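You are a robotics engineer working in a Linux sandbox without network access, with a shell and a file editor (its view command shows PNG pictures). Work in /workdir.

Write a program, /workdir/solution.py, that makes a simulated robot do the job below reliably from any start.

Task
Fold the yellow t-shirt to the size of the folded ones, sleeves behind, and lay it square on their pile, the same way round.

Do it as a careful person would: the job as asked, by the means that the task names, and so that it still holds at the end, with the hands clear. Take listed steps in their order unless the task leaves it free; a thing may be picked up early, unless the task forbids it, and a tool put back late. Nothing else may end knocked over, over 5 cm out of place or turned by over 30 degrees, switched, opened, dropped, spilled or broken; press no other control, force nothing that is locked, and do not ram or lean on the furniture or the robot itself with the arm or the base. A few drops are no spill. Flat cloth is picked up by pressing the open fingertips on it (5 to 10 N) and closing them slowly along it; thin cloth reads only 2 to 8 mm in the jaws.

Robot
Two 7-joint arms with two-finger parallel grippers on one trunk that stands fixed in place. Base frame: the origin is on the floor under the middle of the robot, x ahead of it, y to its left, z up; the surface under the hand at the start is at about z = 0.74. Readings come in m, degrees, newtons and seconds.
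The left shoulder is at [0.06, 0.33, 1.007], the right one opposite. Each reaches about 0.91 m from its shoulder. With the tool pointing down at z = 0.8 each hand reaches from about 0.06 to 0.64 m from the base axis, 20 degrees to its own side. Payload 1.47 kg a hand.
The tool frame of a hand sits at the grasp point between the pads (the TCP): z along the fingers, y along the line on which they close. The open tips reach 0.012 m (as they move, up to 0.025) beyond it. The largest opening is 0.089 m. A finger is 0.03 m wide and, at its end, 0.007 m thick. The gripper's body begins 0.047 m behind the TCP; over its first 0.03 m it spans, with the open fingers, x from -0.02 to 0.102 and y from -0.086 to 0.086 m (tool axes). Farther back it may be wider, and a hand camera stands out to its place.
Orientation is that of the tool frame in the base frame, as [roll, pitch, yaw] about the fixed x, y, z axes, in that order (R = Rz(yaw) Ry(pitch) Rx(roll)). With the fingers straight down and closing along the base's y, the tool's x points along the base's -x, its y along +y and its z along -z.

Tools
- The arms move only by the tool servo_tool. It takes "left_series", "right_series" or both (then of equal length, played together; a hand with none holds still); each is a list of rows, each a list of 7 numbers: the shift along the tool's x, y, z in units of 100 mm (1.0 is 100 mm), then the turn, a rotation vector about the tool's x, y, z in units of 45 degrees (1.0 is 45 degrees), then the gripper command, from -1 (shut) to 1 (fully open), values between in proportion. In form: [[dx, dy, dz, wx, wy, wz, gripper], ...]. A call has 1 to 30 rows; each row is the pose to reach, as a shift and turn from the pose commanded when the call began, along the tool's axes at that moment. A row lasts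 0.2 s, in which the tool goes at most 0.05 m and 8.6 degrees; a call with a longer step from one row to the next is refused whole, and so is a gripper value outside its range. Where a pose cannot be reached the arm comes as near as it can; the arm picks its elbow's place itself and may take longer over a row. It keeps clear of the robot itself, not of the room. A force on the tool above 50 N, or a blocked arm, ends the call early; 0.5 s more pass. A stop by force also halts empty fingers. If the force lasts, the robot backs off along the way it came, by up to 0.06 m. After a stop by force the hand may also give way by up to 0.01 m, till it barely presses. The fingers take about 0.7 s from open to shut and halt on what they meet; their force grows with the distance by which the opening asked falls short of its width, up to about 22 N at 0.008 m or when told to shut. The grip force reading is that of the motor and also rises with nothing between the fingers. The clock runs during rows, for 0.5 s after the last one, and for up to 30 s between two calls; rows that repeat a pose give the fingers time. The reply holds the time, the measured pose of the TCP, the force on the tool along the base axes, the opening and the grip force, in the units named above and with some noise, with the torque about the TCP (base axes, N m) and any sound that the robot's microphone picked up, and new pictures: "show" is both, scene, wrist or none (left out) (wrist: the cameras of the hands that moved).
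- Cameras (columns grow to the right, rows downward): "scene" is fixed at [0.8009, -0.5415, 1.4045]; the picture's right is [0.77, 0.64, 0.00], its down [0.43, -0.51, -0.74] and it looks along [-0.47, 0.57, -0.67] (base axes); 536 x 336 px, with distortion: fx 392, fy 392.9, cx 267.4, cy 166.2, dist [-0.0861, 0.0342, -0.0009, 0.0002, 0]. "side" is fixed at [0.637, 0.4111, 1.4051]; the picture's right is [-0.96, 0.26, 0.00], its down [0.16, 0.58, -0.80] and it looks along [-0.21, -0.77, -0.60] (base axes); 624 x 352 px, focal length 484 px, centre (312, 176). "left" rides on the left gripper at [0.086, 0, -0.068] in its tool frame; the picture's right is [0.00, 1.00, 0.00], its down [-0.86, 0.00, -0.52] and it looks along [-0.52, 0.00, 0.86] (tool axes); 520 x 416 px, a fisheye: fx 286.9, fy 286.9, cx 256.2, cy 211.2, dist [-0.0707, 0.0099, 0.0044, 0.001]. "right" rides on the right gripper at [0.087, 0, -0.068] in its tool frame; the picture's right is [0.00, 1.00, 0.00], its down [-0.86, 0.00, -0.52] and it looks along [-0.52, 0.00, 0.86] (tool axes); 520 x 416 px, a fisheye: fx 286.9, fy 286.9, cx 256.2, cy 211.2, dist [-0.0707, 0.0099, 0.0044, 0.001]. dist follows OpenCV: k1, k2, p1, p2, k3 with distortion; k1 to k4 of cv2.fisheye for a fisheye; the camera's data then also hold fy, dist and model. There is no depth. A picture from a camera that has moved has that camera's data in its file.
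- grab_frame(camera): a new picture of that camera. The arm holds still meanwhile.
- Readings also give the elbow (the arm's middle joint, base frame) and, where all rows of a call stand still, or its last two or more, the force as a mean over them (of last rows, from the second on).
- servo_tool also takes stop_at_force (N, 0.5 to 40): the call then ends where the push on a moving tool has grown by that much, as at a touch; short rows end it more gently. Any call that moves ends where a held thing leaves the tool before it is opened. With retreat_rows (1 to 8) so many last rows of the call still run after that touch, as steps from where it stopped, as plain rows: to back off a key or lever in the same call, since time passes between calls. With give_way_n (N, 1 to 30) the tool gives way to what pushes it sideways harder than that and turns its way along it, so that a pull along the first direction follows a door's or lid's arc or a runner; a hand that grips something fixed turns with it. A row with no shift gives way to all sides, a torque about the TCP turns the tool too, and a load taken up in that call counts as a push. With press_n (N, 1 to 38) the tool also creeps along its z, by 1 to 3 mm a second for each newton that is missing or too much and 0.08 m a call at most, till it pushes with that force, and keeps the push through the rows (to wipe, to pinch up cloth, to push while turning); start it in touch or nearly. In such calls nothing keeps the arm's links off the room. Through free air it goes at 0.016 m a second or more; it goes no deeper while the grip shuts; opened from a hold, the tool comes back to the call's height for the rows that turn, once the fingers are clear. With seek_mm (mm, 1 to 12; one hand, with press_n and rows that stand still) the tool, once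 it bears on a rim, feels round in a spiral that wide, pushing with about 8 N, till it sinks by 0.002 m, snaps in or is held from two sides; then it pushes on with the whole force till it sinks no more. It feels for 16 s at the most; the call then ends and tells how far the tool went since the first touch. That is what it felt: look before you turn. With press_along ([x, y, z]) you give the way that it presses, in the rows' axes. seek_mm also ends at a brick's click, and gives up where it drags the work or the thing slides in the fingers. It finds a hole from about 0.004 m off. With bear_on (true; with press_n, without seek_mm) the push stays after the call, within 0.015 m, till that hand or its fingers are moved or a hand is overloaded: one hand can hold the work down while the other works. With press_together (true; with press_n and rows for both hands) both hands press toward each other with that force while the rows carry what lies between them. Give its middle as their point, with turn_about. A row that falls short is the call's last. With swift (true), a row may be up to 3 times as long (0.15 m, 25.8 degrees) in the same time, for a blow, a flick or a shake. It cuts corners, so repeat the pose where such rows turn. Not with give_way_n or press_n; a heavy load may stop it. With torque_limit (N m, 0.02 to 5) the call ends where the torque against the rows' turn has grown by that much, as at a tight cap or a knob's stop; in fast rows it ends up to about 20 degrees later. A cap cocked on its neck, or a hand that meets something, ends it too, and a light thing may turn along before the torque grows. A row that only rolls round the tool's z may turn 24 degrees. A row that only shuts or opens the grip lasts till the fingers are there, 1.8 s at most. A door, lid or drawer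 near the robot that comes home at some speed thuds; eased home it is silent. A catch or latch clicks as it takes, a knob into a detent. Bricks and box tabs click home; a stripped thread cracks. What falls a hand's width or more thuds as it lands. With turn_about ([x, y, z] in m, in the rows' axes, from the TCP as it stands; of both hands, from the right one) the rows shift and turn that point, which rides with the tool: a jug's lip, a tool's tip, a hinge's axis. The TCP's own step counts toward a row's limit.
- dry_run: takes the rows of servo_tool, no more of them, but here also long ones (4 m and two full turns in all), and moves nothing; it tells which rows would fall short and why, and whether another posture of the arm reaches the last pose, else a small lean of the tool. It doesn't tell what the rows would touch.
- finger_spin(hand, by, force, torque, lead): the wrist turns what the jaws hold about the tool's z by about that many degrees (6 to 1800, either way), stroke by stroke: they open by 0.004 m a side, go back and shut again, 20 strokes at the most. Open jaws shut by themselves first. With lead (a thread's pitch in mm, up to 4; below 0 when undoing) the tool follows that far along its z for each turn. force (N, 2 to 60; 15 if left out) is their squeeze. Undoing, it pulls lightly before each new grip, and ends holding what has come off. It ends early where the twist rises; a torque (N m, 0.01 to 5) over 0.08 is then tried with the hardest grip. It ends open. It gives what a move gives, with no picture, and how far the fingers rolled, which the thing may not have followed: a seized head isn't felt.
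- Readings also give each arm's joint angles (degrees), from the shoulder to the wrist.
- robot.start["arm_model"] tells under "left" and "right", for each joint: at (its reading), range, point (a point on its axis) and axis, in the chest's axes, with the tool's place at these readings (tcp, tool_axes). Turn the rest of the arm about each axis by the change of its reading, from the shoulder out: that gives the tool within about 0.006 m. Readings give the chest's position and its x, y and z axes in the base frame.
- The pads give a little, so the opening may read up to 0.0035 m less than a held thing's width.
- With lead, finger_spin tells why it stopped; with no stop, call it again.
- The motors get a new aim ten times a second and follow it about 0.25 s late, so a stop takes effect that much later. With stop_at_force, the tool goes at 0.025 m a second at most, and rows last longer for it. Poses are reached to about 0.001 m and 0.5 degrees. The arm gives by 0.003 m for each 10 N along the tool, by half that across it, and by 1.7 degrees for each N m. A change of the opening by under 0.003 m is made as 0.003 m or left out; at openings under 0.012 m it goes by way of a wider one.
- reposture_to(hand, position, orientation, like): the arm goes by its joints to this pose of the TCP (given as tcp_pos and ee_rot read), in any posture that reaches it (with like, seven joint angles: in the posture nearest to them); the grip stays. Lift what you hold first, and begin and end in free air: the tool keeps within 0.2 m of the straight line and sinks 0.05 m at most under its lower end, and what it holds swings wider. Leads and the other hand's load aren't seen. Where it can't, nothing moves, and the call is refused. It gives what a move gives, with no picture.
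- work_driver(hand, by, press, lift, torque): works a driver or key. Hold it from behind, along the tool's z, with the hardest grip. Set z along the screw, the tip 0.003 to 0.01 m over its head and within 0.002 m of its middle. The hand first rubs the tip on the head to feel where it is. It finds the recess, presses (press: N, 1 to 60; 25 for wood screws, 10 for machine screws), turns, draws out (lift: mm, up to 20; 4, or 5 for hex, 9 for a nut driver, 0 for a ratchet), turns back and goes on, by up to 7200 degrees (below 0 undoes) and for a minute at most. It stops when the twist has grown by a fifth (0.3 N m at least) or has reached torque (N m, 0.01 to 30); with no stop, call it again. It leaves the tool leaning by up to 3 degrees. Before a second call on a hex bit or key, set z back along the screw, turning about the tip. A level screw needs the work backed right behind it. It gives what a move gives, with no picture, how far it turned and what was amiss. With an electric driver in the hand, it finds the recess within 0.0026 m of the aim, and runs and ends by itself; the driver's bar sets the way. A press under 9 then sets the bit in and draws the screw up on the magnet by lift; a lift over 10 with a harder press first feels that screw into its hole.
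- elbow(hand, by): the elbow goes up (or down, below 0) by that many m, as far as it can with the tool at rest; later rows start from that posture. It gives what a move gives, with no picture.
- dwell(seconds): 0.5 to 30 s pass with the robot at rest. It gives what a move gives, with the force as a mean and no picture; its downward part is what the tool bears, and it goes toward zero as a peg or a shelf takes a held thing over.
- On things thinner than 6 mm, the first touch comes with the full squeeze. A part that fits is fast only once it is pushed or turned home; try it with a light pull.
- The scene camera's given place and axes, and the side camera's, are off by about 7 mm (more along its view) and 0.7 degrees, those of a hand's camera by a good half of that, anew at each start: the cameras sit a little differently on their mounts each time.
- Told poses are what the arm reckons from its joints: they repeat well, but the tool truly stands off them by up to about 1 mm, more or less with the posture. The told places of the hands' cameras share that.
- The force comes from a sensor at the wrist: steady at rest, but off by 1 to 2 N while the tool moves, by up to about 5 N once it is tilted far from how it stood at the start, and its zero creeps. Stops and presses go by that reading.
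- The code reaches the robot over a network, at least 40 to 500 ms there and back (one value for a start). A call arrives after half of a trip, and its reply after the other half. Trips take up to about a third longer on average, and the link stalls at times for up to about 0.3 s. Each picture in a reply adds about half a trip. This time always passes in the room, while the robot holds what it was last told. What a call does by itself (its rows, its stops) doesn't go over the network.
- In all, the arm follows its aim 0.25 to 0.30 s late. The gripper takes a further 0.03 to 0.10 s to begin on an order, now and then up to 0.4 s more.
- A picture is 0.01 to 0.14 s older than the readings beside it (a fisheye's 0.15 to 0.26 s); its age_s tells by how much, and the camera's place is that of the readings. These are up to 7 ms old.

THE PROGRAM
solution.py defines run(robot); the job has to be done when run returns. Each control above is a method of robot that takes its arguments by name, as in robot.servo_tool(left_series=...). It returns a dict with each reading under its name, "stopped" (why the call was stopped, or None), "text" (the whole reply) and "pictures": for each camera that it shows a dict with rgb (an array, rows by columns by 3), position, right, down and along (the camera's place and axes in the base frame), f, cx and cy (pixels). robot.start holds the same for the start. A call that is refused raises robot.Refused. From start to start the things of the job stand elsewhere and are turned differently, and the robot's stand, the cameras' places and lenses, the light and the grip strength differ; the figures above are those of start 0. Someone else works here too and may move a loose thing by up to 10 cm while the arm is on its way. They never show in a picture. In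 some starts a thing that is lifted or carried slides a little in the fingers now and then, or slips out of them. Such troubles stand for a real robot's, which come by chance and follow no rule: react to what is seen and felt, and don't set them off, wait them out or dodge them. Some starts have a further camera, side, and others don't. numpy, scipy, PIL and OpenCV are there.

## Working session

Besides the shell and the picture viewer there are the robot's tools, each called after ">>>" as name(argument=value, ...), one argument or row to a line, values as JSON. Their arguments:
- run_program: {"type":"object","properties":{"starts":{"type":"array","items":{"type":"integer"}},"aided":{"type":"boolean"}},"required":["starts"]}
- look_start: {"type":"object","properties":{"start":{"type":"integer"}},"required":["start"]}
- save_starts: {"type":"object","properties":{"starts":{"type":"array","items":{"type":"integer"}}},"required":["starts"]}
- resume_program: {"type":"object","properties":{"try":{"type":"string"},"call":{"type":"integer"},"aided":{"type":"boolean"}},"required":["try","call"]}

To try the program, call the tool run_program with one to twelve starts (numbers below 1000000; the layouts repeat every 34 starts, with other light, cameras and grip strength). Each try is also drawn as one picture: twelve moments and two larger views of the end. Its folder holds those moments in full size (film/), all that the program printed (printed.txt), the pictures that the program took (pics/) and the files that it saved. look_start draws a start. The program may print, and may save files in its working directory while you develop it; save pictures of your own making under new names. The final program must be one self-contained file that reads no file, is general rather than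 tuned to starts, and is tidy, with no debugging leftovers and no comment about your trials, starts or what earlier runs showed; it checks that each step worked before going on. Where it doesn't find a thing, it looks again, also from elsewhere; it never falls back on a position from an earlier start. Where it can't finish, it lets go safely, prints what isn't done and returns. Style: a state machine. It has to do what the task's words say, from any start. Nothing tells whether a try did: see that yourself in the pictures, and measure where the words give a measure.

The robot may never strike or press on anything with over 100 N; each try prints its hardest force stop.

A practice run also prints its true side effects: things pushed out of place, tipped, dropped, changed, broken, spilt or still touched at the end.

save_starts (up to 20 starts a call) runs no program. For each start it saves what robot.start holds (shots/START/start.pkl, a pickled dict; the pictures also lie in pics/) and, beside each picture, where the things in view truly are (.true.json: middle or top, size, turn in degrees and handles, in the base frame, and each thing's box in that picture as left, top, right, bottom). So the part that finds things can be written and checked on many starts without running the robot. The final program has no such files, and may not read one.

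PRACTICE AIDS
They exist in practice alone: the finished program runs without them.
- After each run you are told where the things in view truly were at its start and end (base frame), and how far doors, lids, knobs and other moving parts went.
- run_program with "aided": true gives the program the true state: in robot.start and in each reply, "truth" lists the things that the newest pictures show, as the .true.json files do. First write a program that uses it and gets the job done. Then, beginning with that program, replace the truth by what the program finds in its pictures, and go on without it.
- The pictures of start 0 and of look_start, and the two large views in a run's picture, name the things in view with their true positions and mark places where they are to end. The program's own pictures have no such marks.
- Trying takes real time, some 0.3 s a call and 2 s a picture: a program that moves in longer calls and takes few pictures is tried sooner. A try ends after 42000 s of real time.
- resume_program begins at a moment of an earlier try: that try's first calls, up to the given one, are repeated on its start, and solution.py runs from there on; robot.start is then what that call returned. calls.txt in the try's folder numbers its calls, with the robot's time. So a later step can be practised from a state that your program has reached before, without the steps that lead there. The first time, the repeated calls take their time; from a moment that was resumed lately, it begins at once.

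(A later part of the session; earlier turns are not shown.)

```bash
cd /workdir && cat core.py
```

```text
import itertools

import numpy as np
import cv2
from scipy.ndimage import gaussian_filter1d, map_coordinates
from scipy.optimize import minimize
from scipy.spatial.transform import Rotation

HANDS = ("left", "right")
SIDE = {"left": 1, "right": -1}
SHOULDER = {"left": np.array([0.06, 0.33, 1.007]), "right": np.array([0.06, -0.33, 1.007])}
PARK = {"left": np.array([0.27, 0.50, 1.13]), "right": np.array([0.27, -0.50, 1.13])}
WRIST_BACK, WRIST_SIDE, ARM_RANGE = 0.247, 0.076, (0.165, 0.638)
OPEN = 0.089
DOWN = np.diag([-1.0, 1.0, -1.0])
CAMERA_AT = np.array([0.086, 0.0, -0.068])
CAMERA_TILT = 31.2


def unit(v):
    v = np.asarray(v, float)
    return v / (np.linalg.norm(v) + 1e-12)


def heading(v):
    return float(np.degrees(np.arctan2(v[1], v[0])))


def direction(deg):
    return np.array([np.cos(np.radians(deg)), np.sin(np.radians(deg))])


def normal(v):
    return np.array([-v[1], v[0]])


def wrap(deg):
    return (deg + 180.0) % 360.0 - 180.0


def at(xy, z):
    return np.array([xy[0], xy[1], z], float)


def tip_length(width):
    """How far the fingertips reach beyond the TCP at this opening."""
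    return np.sqrt(0.055 ** 2 - (width / 2 - 0.009) ** 2) - 0.030


class Pose:
    """A hand's place, its yaw (the heading of the side without the camera), the lean of
    its fingers from the vertical (a level vector, in degrees) and its opening."""

    def __init__(self, p, yaw, lean=(0.0, 0.0), width=OPEN):
        self.p, self.yaw = np.array(p, float), float(yaw)
        self.lean, self.width = np.array(lean, float), float(width)

    @property
    def R(self):
        tilt, turn = (cv2.Rodrigues(np.radians(axis))[0] for axis in ([self.lean[1], -self.lean[0], 0.0], [0.0, 0.0, self.yaw]))
        return tilt @ turn @ DOWN

    @property
    def tip(self):
        return self.p + self.R[:, 2] * tip_length(self.width)

    def but(self, **changes):
        return Pose(**{"p": self.p, "yaw": self.yaw, "lean": self.lean, "width": self.width, **changes})

    def moved(self, shift):
        return self.but(p=self.p + shift)

    def towards(self, other, f):
        return Pose(self.p + f * (other.p - self.p), self.yaw + f * (other.yaw - self.yaw),
                    self.lean + f * (other.lean - self.lean), other.width)

    @staticmethod
    def read(reply, hand, near_yaw, width):
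        R = Rotation.from_euler("xyz", reply[hand + "_ee_rot"], degrees=True).as_matrix()
        lean = unit(R[:2, 2]) * np.degrees(np.arccos(np.clip(-R[2, 2], -1, 1)))
        upright = Pose((0, 0, 0), 0, lean).R @ DOWN
        yaw = heading(-(upright.T @ R)[:2, 0])
        return Pose(reply[hand + "_tcp_pos"], near_yaw + wrap(yaw - near_yaw), lean, width)


def azimuth(hand, p):
    return heading(np.asarray(p)[:2] - SHOULDER[hand][:2])


def middle_yaw(hand, p):
    """The yaw at which the last joint is in the middle of its range."""
    return azimuth(hand, p) + (180.0 if hand == "left" else -180.0)


def own_yaw(hand, p, yaw):
    middle = middle_yaw(hand, p)
    return middle + wrap(yaw - middle)


def twist(hand, p, yaw):
    """By how many degrees the last joint comes near an end of its range."""
    return max(0.0, abs(yaw - middle_yaw(hand, p)) - 120)


def stretch(hand, pose):
    """The distance from the shoulder to the wrist."""
    axis = pose.R[:, 2]
    v = pose.p - WRIST_BACK * axis - SHOULDER[hand]
    along = v @ axis
    return float(np.hypot(along, np.linalg.norm(v - along * axis) - WRIST_SIDE))


def camera_pose(hand, eye, yaw, tilt):
    """The pose that puts the hand's camera at `eye`, looking `tilt` degrees towards `yaw`."""
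    pose = Pose(eye, own_yaw(hand, eye, yaw), direction(yaw) * (tilt - CAMERA_TILT))
    return pose.moved(-pose.R @ CAMERA_AT)


def fingers_at(tip, yaw, lean, width, finger=0):
    """The pose with the lowest point of the fingertips at the height of `tip`, and over it
    the middle between them, or the pad of the finger on the tool's +y or -y side."""
    pose = Pose((0, 0, 0), yaw, lean, width)
    R, reach = pose.R, tip_length(width)
    p = tip - R @ np.array([0.0, finger * width / 2, reach])
    p[2] = tip[2] - R[2, 2] * reach + 0.013 * abs(R[2, 0]) + (width / 2 + 0.006) * abs(R[2, 1])
    return pose.but(p=p)


def in_range(hand, pose):
    return ARM_RANGE[0] <= stretch(hand, pose) <= ARM_RANGE[1]


def reaching(hand, tip, yaw, lean=(0.0, 0.0), width=0.0):
    """The fingertips at `tip`, leaned as little more to or from the shoulder as the arm's range needs;
    None if there is no such lean."""
    way = direction(azimuth(hand, tip))
    if stretch(hand, fingers_at(tip, yaw, lean, width)) < ARM_RANGE[0]:
        way = -way
    poses = (fingers_at(tip, yaw, np.add(lean, way * angle), width) for angle in range(0, 110, 2))
    return next((pose for pose in poses if in_range(hand, pose) and np.hypot(*pose.lean) <= 75), None)


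def parked(hand):
    return Pose(PARK[hand], middle_yaw(hand, PARK[hand]))


def joined(*stations):
    """The hands' ways through these stations, each of which gives a pose for every hand."""
    return {hand: [station[hand] for station in stations] for hand in stations[0]}


class Arms:
    """Moves the hands through poses given in the base frame."""

    def __init__(self, robot):
        self.robot, self.reply = robot, dict(robot.start)
        self.pose = {}
        for hand in HANDS:
            width = self.reply[hand + "_grip_width"]
            width = 0.0 if width < 0.02 else width
            self.pose[hand] = Pose.read(self.reply, hand, 0.0, width)

    def force(self, hand):
        return np.array(self.reply[hand + "_contact_force"])

    def width(self, hand):
        return self.reply[hand + "_grip_width"]

    def rows(self, hand, poses):
        p0, R0 = self.pose[hand].p, self.pose[hand].R
        return [[*map(float, R0.T @ (q.p - p0) * 10),
                 *map(float, Rotation.from_matrix(R0.T @ q.R).as_rotvec(degrees=True) / 45),
                 float(np.clip(2 * q.width / OPEN - 1, -1, 1))] for q in poses]

    def fill(self, ways, step, turn):
        """Cuts the hands' ways, played together, into rows of at most that step and turn."""
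        count = max(len(way) for way in ways.values())
        ways = {h: [self.pose[h]] + way + way[-1:] * (count - len(way)) for h, way in ways.items()}
        steps = np.broadcast_to(step, count)
        paths = {h: [] for h in ways}
        for i in range(count):
            n = 1
            for way in ways.values():
                a, b = way[i], way[i + 1]
                angle = np.hypot(b.yaw - a.yaw, np.linalg.norm(b.lean - a.lean))
                n = max(n, int(np.ceil(max(np.linalg.norm(b.p - a.p) / steps[i], angle / turn))))
            for h, way in ways.items():
                paths[h] += [way[i].towards(way[i + 1], (k + 1) / n) for k in range(n)]
        return paths

    def blocked(self, ways):
        """Whether the hands could not follow these ways."""
        if any(pose is None for way in ways.values() for pose in way):
            return True
        paths = self.fill(ways, 0.4, 100.0)
        return "fall short" in self.robot.dry_run(**{h + "_series": self.rows(h, path[:30]) for h, path in paths.items()})["text"]

    def move(self, ways, step=0.045, turn=8.0, hold=0, **options):
        """Plays the ways; true if the hands arrived."""
        ways = {h: list(way) if isinstance(way, (list, tuple)) else [way] for h, way in ways.items()}
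        if any(pose is None for way in ways.values() for pose in way):
            return False
        paths = {h: path + path[-1:] * hold for h, path in self.fill(ways, step, turn).items()}
        while True:
            part = {h: path[:self.call_length(paths)] for h, path in paths.items()}
            reply = self.robot.servo_tool(**{h + "_series": self.rows(h, path) for h, path in part.items()}, **options)
            self.reply.update({"pictures": {}, **reply})
            arrived = all([self.note(h, path) for h, path in part.items()]) and not reply["stopped"]
            paths = {h: path[len(part[h]):] for h, path in paths.items()}
            if not arrived or not any(paths.values()):
                return arrived

    def call_length(self, paths):
        """So many rows go into one call: 30 at most, and less than half a turn."""
        for k in range(1, 30):
            if any(k >= len(path) or abs(path[k].yaw - self.pose[h].yaw) > 160 for h, path in paths.items()):
                return k
        return 30

    def note(self, hand, path):
        """Keeps track of the commanded pose; under load it is not the measured one."""
        aim = path[-1]
        here = np.array(self.reply[hand + "_tcp_pos"])
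        nearest = min(path[::-1], key=lambda q: np.linalg.norm(q.p - here))
        read = Pose.read(self.reply, hand, nearest.yaw, aim.width)
        arrived = np.linalg.norm(read.p - aim.p) < 0.012 and abs(read.yaw - aim.yaw) < 6
        pressing = arrived and not self.reply["stopped"] and self.force(hand)[2] > 2.5
        self.pose[hand] = aim if pressing else read
        return arrived

    def wound_up(self, hand):
        """Whether the shoulder's joints have drifted far from the posture with the elbow up."""
        joints = self.reply[hand + "_joint angles"]
        return abs(joints[0]) > 110 or abs(joints[2]) > 45

    def reposture(self, hand, pose):
        """Goes to the pose by the joints, ending with the elbow up and the wrist untwisted."""
        turn = 1.0 if hand == "right" else -1.0
        like = [turn * azimuth(hand, pose.p), -20.0, 0.0, 115.0, 0.0, 85.0, 0.0]
        rpy = Rotation.from_matrix(pose.R).as_euler("xyz", degrees=True)
        self.reply.update(self.robot.reposture_to(hand=hand, position=pose.p.tolist(), orientation=rpy.tolist(), like=like))
        self.pose[hand] = Pose.read(self.reply, hand, pose.yaw, self.pose[hand].width)
```

```bash
cd /workdir && cat vision.py
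```

```text
from core import *

# ---------------------------------------------------------------- seeing

TABLE = 0.74
GRIPPER_IN_PICTURE = np.array([[0, 416], [0, 325], [70, 300], [108, 232], [160, 232], [182, 300], [170, 348], [342, 348],
                               [330, 300], [352, 232], [404, 232], [442, 300], [520, 325], [520, 416]], np.int32)
HALF_SHIRT = np.array([[0.0, 0.156], [0.25, 0.156], [0.25, 0.19], [0.335, 0.235], [0.39, 0.135], [0.423, 0.057], [0.432, 0.046],
                       [0.428, 0.0]])
SHIRT = np.vstack([HALF_SHIRT, HALF_SHIRT[-2::-1] * [1, -1]])
SHIRT_LENGTH, HALF_BODY, ARMPIT = 0.432, 0.156, 0.25


def project(picture, points):
    """The columns and rows at which a hand's fisheye camera sees these points."""
    x, y, z = ((points - picture["position"]) @ picture[axis] for axis in ("right", "down", "along"))
    r = np.hypot(x, y) + 1e-9
    angle = np.arctan2(r, z)
    bent = angle * (1 + sum(k * angle ** (2 * i + 2) for i, k in enumerate(picture["dist"]))) / r
    return np.float32(picture["cx"] + picture["f"] * bent * x), np.float32(picture["cy"] + picture["fy"] * bent * y)


def mount_error(picture):
    """How far a hand's camera sits off its told place (right, down), from where it sees the open fingertips."""
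    sin, cos = np.sin(np.radians(CAMERA_TILT)), np.cos(np.radians(CAMERA_TILT))
    axes = np.array([[0.0, 1.0, 0.0], [-cos, 0.0, -sin], [-sin, 0.0, cos]])
    camera = {**picture, "position": CAMERA_AT, "right": axes[0], "down": axes[1], "along": axes[2]}
    edges = [((-15, 45.5, -10), (-15, 45.5, 12), (0, -1, 0)), ((-15, 45.5, 12), (15, 45.5, 12), (0, -1, 0)),
             ((15, 47, 12), (15, 51, 12), (1, 0, 0.6)), ((15, 53, 12), (15, 53, -2), (0, 1, 0))]
    rim, out = (np.vstack([part, part * [1, -1, 1]]) / 1000 for part in (
        np.vstack([np.linspace(a, b, 8) for a, b, _ in edges]), np.repeat([e[2] for e in edges], 8, axis=0)))
    shifts = np.mgrid[-0.008:0.008:41j, -0.008:0.008:41j].reshape(2, -1).T
    rim = rim - (shifts @ axes[:2])[:, None]
    light = np.log(picture["rgb"].mean(axis=2, dtype=np.float32) + 30)
    outside, inside = (cv2.remap(light, *project(camera, rim + s * 0.7 * out), cv2.INTER_LINEAR) for s in (1, -1))
    contrast = (outside - inside).mean(axis=1)
    return shifts[np.argmax(contrast)] if contrast.max() > 0.2 else np.zeros(2)


def table_colour(picture):
    """The table's redness and blueness in a picture that it fills for the most part."""
    r, g, b = np.float32(picture["rgb"][20:230, 100:420]).reshape(-1, 3).T + 4
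    warm = (r > 1.03 * g) & (g > b)
    return np.median(np.log(r / g)[warm]), np.median((b / g)[warm])


def along_outline(points, gap):
    """Points at even gaps along a closed outline."""
    ring = np.vstack([points, points[:1]])
    run = np.r_[0, np.cumsum(np.linalg.norm(np.diff(ring, axis=0), axis=1))]
    marks = np.arange(0, run[-1], gap)
    return np.stack([np.interp(marks, run, ring[:, k]) for k in (0, 1)], axis=1)


def disc(cells):
    return cv2.getStructuringElement(cv2.MORPH_ELLIPSE, (cells, cells))


class Frame:
    """An origin on the table with an axis `u` and, to its left, an axis `v`."""

    def __init__(self, origin, angle):
        self.origin, self.angle = np.array(origin, float), float(angle)
        self.u = direction(angle)
        self.v = normal(self.u)

    def place(self, uv):
        return self.origin + np.asarray(uv) @ np.array([self.u, self.v])

    def local(self, xy):
        return (np.asarray(xy) - self.origin) @ np.array([self.u, self.v]).T

    def outside(self, xy, size):
        """How far these places lie outside a rectangle of that size round the origin."""
        return np.linalg.norm(np.maximum(np.abs(self.local(xy)) - size / 2, 0), axis=-1)


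class View:
    """A picture laid flat on a level plane as a grid of cells, with colours taken against the table's."""

    def __init__(self, picture, z, centre, half=0.4, cell=0.002):
        self.low, self.cell, self.z = np.asarray(centre) - half, cell, z
        steps = np.arange(0, 2 * half, cell)
        self.xy = self.low + np.stack(np.meshgrid(steps, steps, indexing="ij"), axis=-1)
        pixels = project(picture, np.dstack([self.xy, np.full(self.xy.shape[:2], z)]))
        usable = cv2.circle(np.zeros(picture["rgb"].shape[:2], np.uint8), (int(picture["cx"]), int(picture["cy"])), 268, 1, -1)
        cv2.fillPoly(usable, [GRIPPER_IN_PICTURE], 0)
        self.seen = cv2.erode(cv2.remap(usable, *pixels, cv2.INTER_NEAREST), disc(5)) > 0
        self.rgb = cv2.remap(np.float32(picture["rgb"]), *pixels, cv2.INTER_LINEAR)
        r, g, b = np.moveaxis(cv2.GaussianBlur(self.rgb, (0, 0), 0.002 / cell) + 4, 2, 0)
        red, blue = picture["table colour"]
        for _ in range(2):
            self.red, self.blue = np.log(r / g) - red, b / g / blue
            wood = self.seen & (np.abs(self.red) < 0.13) & (np.abs(self.blue - 1) < 0.2)
            if wood.sum() > 500:
                red, blue = red + np.median(self.red[wood]), blue * np.median(self.blue[wood])
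        self.light = g / np.median(g[wood if wood.sum() > 500 else self.seen])
        self.print_colour = self.seen & (self.red > 0.28)

    def read(self, layer, xy):
        """The layer's values at these places."""
        cells = np.moveaxis((np.asarray(xy) - self.low) / self.cell, -1, 0)
        return map_coordinates(layer, cells, order=1, mode="nearest")

    def patches(self, colour, least):
        """The patches with at least so many square metres of that colour, each with the print on it, the biggest first."""
        mask = cv2.morphologyEx(np.uint8(colour | self.print_colour), cv2.MORPH_CLOSE, disc(3))
        count, labels = cv2.connectedComponents(cv2.morphologyEx(mask, cv2.MORPH_OPEN, disc(3)))
        areas = np.bincount(labels[colour], minlength=count + 1)[1:] * self.cell ** 2
        return (Patch(self, labels == 1 + k) for k in np.argsort(-areas) if areas[k] > least)

    def yellow(self):
        return self.seen & (self.blue < 0.78) & (np.abs(self.red) < 0.28) & (self.light > 0.3)

    def shirt(self):
        sure = self.yellow()
        if sure.sum() * self.cell ** 2 < 0.006:
            return None
        level = 0.55 + 0.45 * np.median(self.blue[sure])
        return next(self.patches(self.seen & (self.blue < level) & (self.red > -0.2) & (self.light > 0.15), 0.006), None)

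    def pile_top(self):
        tops = self.patches(self.seen & (self.red < -0.3) & (self.blue < 1.5) & (self.light > 0.25), 0.015)
        return next((top for top in tops if top.shows_print), None)

    def bare(self):
        """The cells that show the bare table."""
        return self.seen & (np.abs(self.red) < 0.13) & (np.abs(self.blue - 1) < 0.2) & (self.light > 0.4)


class Patch:
    """A piece of cloth as seen in a view."""

    def __init__(self, view, mask):
        ring = max(cv2.findContours(np.uint8(mask), cv2.RETR_EXTERNAL, cv2.CHAIN_APPROX_NONE)[0], key=cv2.contourArea)
        self.view, self.mask = view, cv2.drawContours(np.zeros(mask.shape, np.uint8), [ring], 0, 1, -1) > 0
        self.cells = view.xy[self.mask]
        self.centre, self.area = self.cells.mean(axis=0), len(self.cells) * view.cell ** 2
        self.outline = along_outline(view.low + ring[:, 0, ::-1] * view.cell, 0.002)
        self.length = 2 * cv2.minEnclosingCircle(ring)[1] * view.cell
        inner, outer = (cv2.distanceTransform(np.uint8(m), cv2.DIST_L2, 5) for m in (self.mask, ~self.mask))
        self.depth_map = (inner - outer) * view.cell
        self.print_cells = view.xy[self.mask & view.print_colour]
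        self.shows_print = len(self.print_cells) * view.cell ** 2 > 2e-4
        self.cut_off = (cv2.dilate(np.uint8(self.mask), disc(5)) > view.seen).sum() * view.cell > 0.06

    def depth(self, xy):
        """How far these places lie inside the outline."""
        return self.view.read(self.depth_map, xy)

    def near(self, xy, radius):
        return self.cells[np.linalg.norm(self.cells - xy, axis=1) < radius]

    def still_there(self, picture, xy):
        """Whether a new picture shows the cloth round that place as this one does."""
        view = View(picture, self.view.z, xy, 0.2)
        depth, near = self.depth(view.xy), np.linalg.norm(view.xy - xy, axis=2) < 0.06
        changed = (view.bare() & (depth > 0.01)) | (view.yellow() & (depth < -0.01))
        return np.sum(changed & near) <= 0.2 * np.sum((view.bare() | view.yellow()) & near)

    def corners(self):
        """The outline's jutting corners, each as its tip, the way into the cloth and its angle."""
        kernel = np.float32(disc(2 * round(0.035 / self.view.cell) + 1))
        angles = 360 * self.view.read(cv2.filter2D(np.float32(self.mask), -1, kernel / kernel.sum()), self.outline)
        corners = []
        for angle, tip in sorted(zip(angles, self.outline), key=lambda c: c[0]):
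            if angle < 145 and all(np.linalg.norm(tip - c[0]) > 0.05 for c in corners):
                corners.append((tip, unit(self.near(tip, 0.05).mean(axis=0) - tip), angle))
        return corners

    def box(self, frame):
        """The lowest and the highest (u, v) of the cloth in that frame."""
        points = frame.local(self.outline)
        return points.min(axis=0), points.max(axis=0)


def fit_flat_shirt(cloth, edge):
    """The frame (hem's middle, towards the collar) in which the outline of the flat shirt's body best fits the cloth,
    and how much of that outline it then matches. The sleeves may lie as they like, and so may what hangs over the table's edge."""
    rim = along_outline(SHIRT, 0.008)
    rim = rim[(rim[:, 0] < ARMPIT - 0.02) | (np.abs(rim[:, 1]) < 0.13)]
    middle = np.array([0.215, 0.0])

    def frame(p):
        return Frame(p[:2] - direction(p[2]) * middle[0], p[2])

    def misfit(p, soft):
        places = frame(p).place(rim)
        gaps = cloth.depth(places) - np.clip(p[3], -0.002, 0.006)
        gaps = np.where(gaps < 0, np.minimum(0, gaps + np.clip(edge - places[:, 0], 0, 0.04)), gaps)
        return np.mean(gaps ** 2 / (gaps ** 2 + soft ** 2))

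    starts = sorted((np.r_[cloth.centre, a, 0.0] for a in range(-180, 180, 10)), key=lambda p: misfit(p, 0.03))
    fits = []
    for p in starts[:4]:
        for soft in (0.025, 0.008):
            simplex = np.vstack([p, p + np.diag([0.01, 0.01, 4.0, 0.002])])
            p = minimize(misfit, p, args=(soft,), method="Nelder-Mead",
                         options={"initial_simplex": simplex, "xatol": 0.05, "fatol": 1e-4}).x
        fits.append((misfit(p, 0.012), frame(p)))
    error, best = min(fits, key=lambda fit: fit[0])
    return best, 1 - error


def stitching(cloth):
    """For each point of the outline, how clearly a line of stitches runs along inside it; plain cloth gives about 1."""
    view, smooth = cloth.view, gaussian_filter1d(cloth.outline, 5, axis=0, mode="wrap")
    along = np.roll(smooth, -1, axis=0) - np.roll(smooth, 1, axis=0)
    inward = along[:, ::-1] * [-1, 1] / (np.linalg.norm(along, axis=1, keepdims=True) + 1e-9)
    inward *= np.sign(cloth.depth(smooth + 0.01 * inward).mean())
    places = smooth[:, None] + np.arange(0, 0.06, 0.001)[:, None] * inward[:, None]
    shade = gaussian_filter1d(view.read(np.log(view.rgb @ [1, 1, 2] + 8), places), 3, axis=0, mode="wrap")
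    groove = np.minimum(shade[:, :-6], shade[:, 6:]) - shade[:, 3:-3]
    return groove[:, :27].max(axis=1) / max(np.percentile(groove[:, 27:].max(axis=1), 40), 0.004)


def find_hem(cloth):
    """The longest straight, stitched stretch of the outline, as its frame (middle, into the cloth) and its length;
    no frame if there is none longer than a cuff."""
    outline, stitched = cloth.outline, np.clip(stitching(cloth) / 2 - 0.7, 0, 1)
    bends = cv2.approxPolyDP(np.float32(outline), 0.005, True)[:, 0]
    best = (0.0, None, 0.0)
    for i, j in itertools.permutations([np.linalg.norm(outline - bend, axis=1).argmin() for bend in bends], 2):
        stretch = np.arange(i, j if j > i else j + len(outline)) % len(outline)
        length, frame = np.linalg.norm(outline[j] - outline[i]), Frame((outline[i] + outline[j]) / 2, heading(outline[j] - outline[i]) + 90)
        if 0.15 < length < 0.335 and stitched[stretch].mean() > 0.35 and np.ptp(frame.local(outline[stretch])[:, 0]) < 0.012 + 0.03 * length:
            if cloth.depth(frame.place([[0.025, 0]]))[0] < 0:
                frame = Frame(frame.origin, frame.angle + 180)
            best = max(best, (length * (0.1 + stitched[stretch].mean()), frame, length), key=lambda found: found[0])
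    return best[1:]


def find_sleeves(cloth, hem, held):
    """The corners that jut out farthest to the right and to the left of the upper body, seen from the hem;
    places that were last held count for less. None if there are no two such corners."""
    corners = [corner for corner in cloth.corners() if hem.local(corner[0])[0] > 0.11]

    def jut(side, tip):
        return side * hem.local(tip)[1] - 0.04 * any(np.linalg.norm(tip - place) < 0.05 for place in held)

    sleeves = [max(corners, key=lambda corner: jut(side, corner[0])) for side in (-1, 1) if corners]
    return sleeves if sleeves and hem.v @ (sleeves[1][0] - sleeves[0][0]) > 0.22 else None


def fit_folded(patch):
    """The frame (middle, towards the collar) and the length and width of a folded shirt that shows its print."""
    towards = heading(patch.centre - patch.print_cells.mean(axis=0))
    frame = Frame(patch.centre, towards)
    for _ in range(3):
        points, (low, high) = frame.local(patch.outline), patch.box(frame)
        sides = points[np.abs(points[:, 0] - (low[0] + high[0]) / 2) < 0.3 * (high[0] - low[0])]
        slope = np.mean([np.polyfit(*sides[s * sides[:, 1] > 0].T, 1)[0] for s in (1, -1)])
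        frame = Frame(patch.centre, frame.angle + np.degrees(np.arctan(slope)))
    low, high = patch.box(frame)
    return Frame(frame.place((low + high) / 2), frame.angle), high - low


def find_on_table(pictures):
    """The shirt's middle and the pile's in pictures of the whole table, each None if it is not in view."""
    shirts = [View(picture, TABLE, (0.6, 0.0), 0.8, 0.004).shirt() for picture in pictures]
    tops = [View(picture, TABLE + 0.05, (0.6, 0.0), 0.8, 0.004).pile_top() for picture in pictures]
    return [max(filter(None, patches), key=lambda patch: patch.area).centre if any(patches) else None for patches in (shirts, tops)]


class Table:
    """The table's near edge and the room between the things on it, the shirt and the pile aside."""

    def __init__(self, pictures, pile, pile_size):
        views = [View(picture, TABLE, (0.6, 0.0), 0.8, 0.004) for picture in pictures]
        self.view, x, y = views[0], views[0].xy[:, 0, 0], views[0].xy[0, :, 1]
        free = np.any([view.bare() for view in views], axis=0)
        for shirt in filter(None, (view.shirt() for view in views)):
            free |= shirt.depth_map > -0.02
        ahead = np.abs(y + 0.1) < 0.25
        seen = np.any([view.seen for view in views], axis=0)
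        self.edge = x[(free[:, ahead].sum(axis=1) <= 0.5 * seen[:, ahead].sum(axis=1)) & (x < 0.5)].max()
        free[x < self.edge + 0.015] = True
        free |= pile.outside(self.view.xy, pile_size) < 0.09
        free = cv2.morphologyEx(np.uint8(free), cv2.MORPH_CLOSE, disc(3))
        self.room_map = cv2.distanceTransform(free, cv2.DIST_L2, 5) * self.view.cell

    def room(self, xy):
        """How far the worst of these places is from anything that stands on the table."""
        return float(self.view.read(self.room_map, xy).min())
```

```bash
cd /workdir && sed -n 1,330p job.py
```

```text
from vision import *
from dev import print

P = dict(press=4.5, shares=(.1, .22, .36, .52, .68, .84, 1), side_bias=(0.014, 0.009), side_drop=0.014, relax=0.008, drag=0.0,
         hem_depth=0.032, hem_inset=0.022, carry_depth=0.03, carry_tilt=6, beyond=0.05, end_lean=25, above=0.03, meet=0.5)

# ---------------------------------------------------------------- handling cloth

HAND_OUTLINE = np.array([[x, side * y, z] for side in (1, -1)
                         for x, y, z in ((0.115, 0.025, -0.068), (0.05, 0.07, -0.06), (-0.03, 0.07, -0.06), (-0.04, 0.04, -0.2))])
HOVER, HANG = 0.10, 0.44
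GIVE = 0.0003
ONE_LAYER = 0.001


class Trouble(Exception):
    """A step did not work."""


class OutOfReach(Trouble):
    """The arms cannot make a move, and have not begun it."""


class Unfinished(Exception):
    """The job cannot be finished."""


class Grip:
    """A pinch: the fingertips come down at `inner` and `outer` and meet at that share of the way between them.
    With a tilt, the inner finger stays higher, on top of the cloth."""

    def __init__(self, inner, outer, meet=0.0, tilt=0.0, z=TABLE, drawback=0.0):
        self.inner, self.outer, self.tilt, self.z, self.drawback = inner, outer, tilt, z, drawback
        self.spot = inner + meet * (outer - inner)
        self.inward, self.width = unit(inner - outer), float(np.linalg.norm(inner - outer))

    def poses(self, hand, splay=(0.0, 0.0)):
        """The open hand on the cloth, either way round and as upright as the arm's range allows, each with its drawback."""
        found = []
        for side in (90, -90):
            yaw = own_yaw(hand, self.spot, heading(self.inward) + side)
            along = direction(yaw)
            leans = [(abs(rock - along @ splay) + 2 * max(0, abs(rock) - 16) + max(2 * tilt, -6 * tilt), rock, tilt)
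                     for rock in range(-40, 21, 2) for tilt in range(-12, 13, 2)]
            for cost, rock, tilt in sorted(leans):
                pose = self.shut(Pose((0, 0, 0), yaw, along * rock + self.inward * (self.tilt + tilt)), 0)
                if in_range(hand, pose):
                    found.append((cost + self.drawback + twist(hand, pose.p, yaw), pose))
                    break
        return found

    def shut(self, pose, share):
        """The hand when it has shut by that share."""
        tip = at(self.inner + share * (self.spot - self.inner), self.z)
        return fingers_at(tip, pose.yaw, pose.lean, self.width * (1 - share), np.sign(pose.R[:2, 1] @ self.inward))


def corner_grip(tip, inward, angle):
    """Across a corner, where it is about as wide as the open fingers."""
    spot = tip + inward * np.clip(0.029 / np.tan(np.radians(angle / 2)), 0.014, 0.03)
    return Grip(spot + 0.025 * normal(inward), spot - 0.025 * normal(inward), meet=P["meet"])


def edge_grip(cloth, place, inward, depth, width, **details):
    """Over the cloth's edge where the line through `place` along `inward` meets it."""
    frame = Frame(place, heading(inward))
    line = np.arange(-0.08, 0.08, 0.001)
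    inside = cloth.depth(frame.place(np.stack(np.meshgrid(line, np.linspace(-0.012, 0.012, 7)), axis=-1))) > 0
    if not inside.any():
        raise Trouble("there is no cloth where its edge should be")
    edges = line[np.argmax(inside[inside.any(axis=1)], axis=1)]
    inner = np.median(edges) + depth
    return Grip(frame.place([inner, 0]), frame.place([max(min(inner - width, edges.min() - 0.008), inner - OPEN), 0]), **details)


def end_grips(cloth, frame, side, inset, depth, turns, **details):
    """Grips over the cloth's end that lies against `u`, so far in from its corner on that side: straight, or turned towards the side."""
    points = frame.local(cloth.cells) * [1, side]
    points = points[(points[:, 0] < 0.07) & (points[:, 1] > 0.04)]
    if not len(points):
        raise Trouble("a corner of the shirt is not there")
    corner = points[np.argmax(points[:, 1] - points[:, 0])]
    edge = points[np.abs(points[:, 0] - corner[0] - 0.015) < 0.006, 1].max(initial=corner[1])
    place = frame.place([corner[0] + 0.015, side * (edge - inset)])
    return [edge_grip(cloth, place, direction(frame.angle - side * turn), depth, depth + 0.018, drawback=0.5 * abs(turn), **details) for turn in turns]


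def leaving(hand, pose, way, width):
    """The way on which a hand opens and draws off the cloth, along `way` and then up."""
    if pose is None:
        return [None]
    tip = pose.tip + at(way * width / 2, -0.013 * abs(pose.R[2, 0]))
    steps = ((0.0, 0.0), (0.012, 0.005), (0.025, 0.035), (0.025, HOVER))
    return [reaching(hand, tip + at(way * shift, rise), pose.yaw, pose.lean, width) for shift, rise in steps]


class Hands(Arms):
    """Looks, pinches and lets go with the hands."""

    def __init__(self, robot):
        super().__init__(robot)
        self.mount = {hand: mount_error(robot.start["pictures"][hand]) for hand in HANDS}
        self.table_colour = {}

    def go(self, ways, *args, **options):
        if not self.move(ways, *args, **options):
            raise Trouble(self.reply["stopped"] or "a hand did not arrive")

    def travel(self, poses, **options):
        """Empty hands go quickly to these poses; a hand without one goes out of the way."""
        ways = {h: poses.get(h) or parked(h) for h in HANDS if h in poses or np.linalg.norm(self.pose[h].p - PARK[h]) > 0.05}
        if ways:
            self.go(ways, 0.12, 20, swift=True, **options)

    def unwind(self, hands):
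        for hand in hands:
            self.reposture(hand, parked(hand))

    def picture(self, hand):
        """The picture that came with the last move, with the camera's place put right."""
        picture = {key: np.array(value) for key, value in self.reply["pictures"][hand].items()}
        picture["position"] = picture["position"] + self.mount[hand] @ [picture["right"], picture["down"]]
        picture["table colour"] = self.table_colour.setdefault(hand, table_colour(picture))
        return picture

    def look(self, eyes, tilt):
        """Pictures from the hands' cameras at these places, looking down and a little towards the robot."""
        self.travel({h: camera_pose(h, eye, 180, tilt) for h, eye in eyes.items()}, hold=2, show="wrist")
        pictures = [self.picture(h) for h in eyes]
        self.unwind(filter(self.wound_up, HANDS))
        return pictures

    def look_at(self, hand, place, height, aside=0.0):
        """A picture from that height over a place, which shows clear of the fingers."""
        eye = np.array([max(place[0], 0.42), place[1] + aside, place[2] + height])
        while True:
            tilt = 19 + np.degrees(np.arctan2(eye[0] - place[0], eye[2] - place[2]))
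            if stretch(hand, camera_pose(hand, eye, 180, tilt)) < ARM_RANGE[1]:
                return self.look({hand: eye}, tilt)[0]
            eye = eye + 0.01 * unit(SHOULDER[hand] - eye)

    def can(self, pinches, ways):
        """Whether the hands can come down for these pinches and then follow these ways, an idle hand out of the way."""
        return not self.blocked({h: [pinches[h][1].moved([0, 0, HOVER]), pinches[h][1]] + ways[h] if h in pinches else [parked(h)] for h in HANDS})

    def pinch(self, pinches, cloth):
        """Presses the open fingertips on the cloth and shuts them along it. A pinch is a grip and the hand's pose for it."""
        poses = {h: pose for h, (_, pose) in pinches.items()}
        print("pinch", {h: (g.spot.round(3).tolist(), round(heading(g.inward)), round(q.yaw), round(q.lean @ direction(q.yaw)), round(q.lean @ g.inward)) for h, (g, q) in pinches.items()})
        self.travel({h: pose.moved([0, 0, HOVER]) for h, pose in poses.items()}, hold=1, show="wrist")
        if not all(cloth.still_there(self.picture(h), grip.spot) for h, (grip, _) in pinches.items()):
            raise Trouble("the shirt has been moved")
        free = {h: self.force(h)[2] for h in poses}
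        self.go({h: [pose.moved([0, 0, 0.012]), pose] for h, pose in poses.items()}, [0.045, 0.007], show="wrist")
        sink = dict.fromkeys(poses, 0.0)
        for _ in range(5):
            push = {h: self.force(h)[2] - free[h] for h in poses}
            for h in poses:
                sink[h] += 0.002 if push[h] < 1.5 else GIVE * (np.clip(push[h], P["press"], 1.6 * P["press"]) - push[h])
            if min(push.values()) >= 1.5:
                break
            self.go({h: pose.moved([0, 0, -sink[h]]) for h, pose in poses.items()})
        else:
            raise Trouble("the fingers do not feel the table")
        self.go({h: [grip.shut(pose, share).moved([0, 0, -sink[h]]) for share in P["shares"]] for h, (grip, pose) in pinches.items()}, show="wrist")
        self.expect_hold(pinches, "the pinch caught no cloth")

    def holding(self):
        return [h for h in HANDS if self.pose[h].width < 0.005 and self.width(h) > ONE_LAYER]

    def expect_hold(self, hands, complaint="the shirt slipped from the fingers"):
        if set(hands) - set(self.holding()):
            raise Trouble(complaint)

    def let_go(self, away, width):
        """Opens the hands and draws them off the cloth, each along its direction."""
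        if not self.move({h: leaving(h, self.pose[h], way, width) for h, way in away.items()}):
            self.clear()

    def clear(self):
        """Opens the hands wherever they are and lifts them clear of the cloth."""
        for hand in HANDS:
            if self.pose[hand].p[2] < TABLE + 0.2 or self.pose[hand].width < 0.005:
                pose = self.pose[hand].but(width=max(self.pose[hand].width, 0.04))
                raised = reaching(hand, at(pose.tip, max(pose.tip[2], TABLE + 0.2)), pose.yaw, pose.lean, pose.width)
                self.move({hand: [pose.moved([0, 0, 0.004]), raised or pose.moved([0, 0, 0.05])]})


# ---------------------------------------------------------------- the job

class Job:
    """Each state looks, does one step of the job and names the state that comes next."""

    def __init__(self, robot):
        self.hands = Hands(robot)
        self.table = self.pile = self.pile_size = self.pile_height = None
        self.cloth = self.shirt_at = self.hem = self.body = None
        self.sleeves = self.front_up = None
        self.lays, self.holds = [None], []

    # -- looking

    def look_round(self):
        """Pictures of the whole table, from four places."""
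        return [picture for y in (0.32, 0.15)
                for picture in self.hands.look({"left": at((0.5, y), TABLE + 0.55), "right": at((0.5, -y), TABLE + 0.55)}, 10)]

    def find_shirt(self, height=0.5, z=TABLE + 0.004):
        """Looks at the shirt from above, again and from elsewhere until the whole of it is in view."""
        for aside in (0.0, 0.0, 0.05, -0.05):
            hand = "left" if self.shirt_at[1] > 0 else "right"
            self.cloth = View(self.hands.look_at(hand, at(self.shirt_at, z), height, aside), z, self.shirt_at).shirt()
            if self.cloth and not self.cloth.cut_off:
                self.shirt_at = self.cloth.centre
                return self.cloth
            height += 0.06
            self.shirt_at = self.cloth.centre if self.cloth else find_on_table(self.look_round())[0]
            if self.shirt_at is None:
                break
        raise Unfinished("the yellow shirt is not in view")

    def find_pile(self, near):
        """Measures the top of the pile from two sides; the print on it gives its height."""
        pictures = [self.hands.look_at("left", at(near, TABLE), 0.48, aside) for aside in (0.09, -0.09)]

        def tops(z):
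            found = [View(picture, z, near, 0.3).pile_top() for picture in pictures]
            if not all(top and not top.cut_off for top in found):
                raise Trouble("the pile is not wholly in view")
            return found

        levels = TABLE + np.array([0.04, 0.08])
        gaps = [np.subtract(*(top.print_cells[:, 1].mean() for top in tops(z))) for z in levels]
        self.pile_height = np.polyfit(gaps, levels, 1)[1]
        frames, sizes = zip(*map(fit_folded, tops(self.pile_height)))
        self.pile = Frame(np.mean([f.origin for f in frames], axis=0), heading(sum(f.u for f in frames)))
        self.pile_size = np.mean(sizes, axis=0) + 0.004
        print("pile", self.pile.origin.round(4), round(self.pile.angle, 1), self.pile_size.round(4), round(self.pile_height, 4))

    # -- choosing places and grips

    def place_for(self, outline, angles, nearest, drawback):
        """The frame in which cloth of that outline has room on the table, no nearer to the robot than that, with the least drawback.
        Turned towards the robot, it is drawn nearer as far as the hands need to reach the corners at its origin."""
        rim, rated = np.vstack([along_outline(outline * [1, share], 0.02) for share in (1, 0.4)]), []
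        for angle, y in itertools.product(angles, np.arange(-0.5, 0.3, 0.01)):
            frame = Frame((nearest - Frame((0, 0), angle).place(rim)[:, 0].min(), y), angle)
            beyond_reach = max(np.linalg.norm(frame.place([0.03, v]) - SHOULDER[h][:2]) - 0.74 for h, v in zip(HANDS, (-0.075, 0.075)))
            drawn = max(0.0, 1.15 * beyond_reach) if frame.u[0] < -0.8 else 0.0
            frame = Frame(frame.origin - [drawn, 0], angle)
            room = min(self.table.room(frame.place(rim)), self.pile.outside(frame.place(rim), self.pile_size).min() + 0.035)
            overhang = max(0.0, self.table.edge + 0.015 - nearest + drawn)
            rated.append((100 * max(0.0, 0.1 - room) ** 2 + 50 * max(0.0, 0.055 - room) + 100 * overhang ** 2 + drawback(frame), frame))
        return min(rated, key=lambda r: r[0])[1]

    def place_to_spread(self, width):
        """Where the shirt can be laid down from two holds that far apart."""
        side = width / 2 + 0.025
        outline = np.array([[0, side], [0.1, side], [0.3, 0.15], [0.3, -0.15], [0.1, -side], [0, -side]])
        return self.place_for(outline, [0], max(self.table.edge + 0.045, 0.29), lambda frame: abs(frame.origin[1]))

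    def place_to_draw_out(self, hand):
        """Where the shirt can be drawn out to its full length from one hold."""
        outline = np.array([[0, 0.07], [0.5, 0.09], [0.5, -0.09], [0, -0.07]])
        return self.place_for(outline, -SIDE[hand] * np.arange(15, 90, 15), max(self.table.edge + 0.045, 0.33),
                              lambda frame: abs(frame.place([0.25, 0])[1]) + max(0.0, frame.place([0.5, 0])[0] - 0.65))

    def place_to_turn(self):
        """Where the hem can be laid down so that either hand reaches either of its corners."""
        outline = np.array([[-0.02, 0.16], [0.36, 0.17], [0.36, -0.17], [-0.02, -0.16]])
        return self.place_for(outline, range(-105, -84, 5), max(self.table.edge + 0.03, 0.31),
                              lambda frame: abs(frame.origin[1]) + 0.004 * abs(frame.angle + 90 - 100 * frame.origin[1]))

    def place_to_fold(self):
        """Where the shirt can lie flat with its collar towards the robot."""
        return self.place_for(SHIRT, range(165, 200, 5), max(self.table.edge + 0.02, 0.28),
                              lambda frame: abs(frame.place([0.15, 0])[1]) + 0.005 * abs(frame.angle - 180))

    def pinches(self, hand, grips, splay=(0.0, 0.0)):
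        """The ways for that hand to take one of these grips, each with its drawback; things close by count as one."""
        found = []
        for grip in grips:
            for drawback, pose in grip.poses(hand, splay):
                room = self.table.room((pose.p + HAND_OUTLINE @ pose.R.T)[:, :2])
                found.append((drawback + 4000 * max(0.0, 0.04 - room), grip, pose))
        return sorted(found, key=lambda way: way[0])

    def pairs(self, grips, splay=0.0):
        """The ways for both hands to take their grips together, each with its drawback; the wrists lean apart by `splay`."""
        line = unit(grips["left"][0].spot - grips["right"][0].spot)
        for pair in itertools.product(*(self.pinches(h, grips[h], -SIDE[h] * splay * line) for h in HANDS)):
            cameras_between = sum(SIDE[h] * direction(pose.yaw) @ line > 0.5 for h, (_, _, pose) in zip(HANDS, pair))
            yield sum(way[0] for way in pair) + 40 * cameras_between ** 2, {h: way[1:] for h, way in zip(HANDS, pair)}

    # -- moving the cloth

    def take_up(self, pinches):
        """Pinches the shirt in order to lift it; what is known of the way it was laid then no longer holds."""
        self.hands.pinch(pinches, self.cloth)
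        self.lays.append(None)
        self.front_up, self.holds = None, []

    def hang_and_lay(self, name, grips, across, place_for, travels, drag=0.0):
        """Takes the shirt up with both hands, draws it taut and lays it down so that it trails along `u` from the origin of the frame
        that `place_for` gives for its width. `across` gives for each hand the way towards the other one in the cloth."""
        hands, front_up = self.hands, self.front_up
        span = grips["left"][0].spot - grips["right"][0].spot
        gap = max(0.2, np.linalg.norm(span) - 0.02)
        wide = max(gap + 0.04, 0.3)
        place = place_for(wide)
        line = place.v if place.u[0] > -0.8 else -place.v
        turns_over = (normal(self.cloth.centre - grips["left"][0].spot) @ span) * (place.v @ line) < 0

        def hold(yaws, u, height, gap):
            return {h: reaching(h, at(place.place([u, 0]) + SIDE[h] * line * gap / 2, TABLE + height), yaws[h]) for h in HANDS}

        def laying(yaws, travel, gap):
            slope = [(share * travel, share * (travel - drag) + 0.01) for share in (0.8, 0.4)]
            return [hold(yaws, u, height, gap) for u, height in ((travel, HANG), *slope, (0.015, 0.025), (0.0, 0.012))]

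        options = []
        for drawback, pinches in self.pairs(grips):
            yaws = {h: pose.yaw + wrap(heading(-SIDE[h] * line) - heading(across[h])) for h, (_, pose) in pinches.items()}
            drawback += sum(twist(h, place.origin + SIDE[h] * line * 0.15, yaws[h]) for h in HANDS)
            options += [(drawback + 300 * (travels[0] - travel), travel, pinches, yaws) for travel in travels]
        for _, travel, pinches, yaws in sorted(options, key=lambda option: option[0])[:30]:
            raised = {h: reaching(h, at(grip.spot, TABLE + 0.2), pose.yaw, pose.lean) for h, (grip, pose) in pinches.items()}
            ways = joined(raised, hold(yaws, travel, HANG, gap), *laying(yaws, travel, wide))
            if hands.can(pinches, {h: way + leaving(h, way[-1], -place.u, 0.03)[2:] for h, way in ways.items()}):
                break
```

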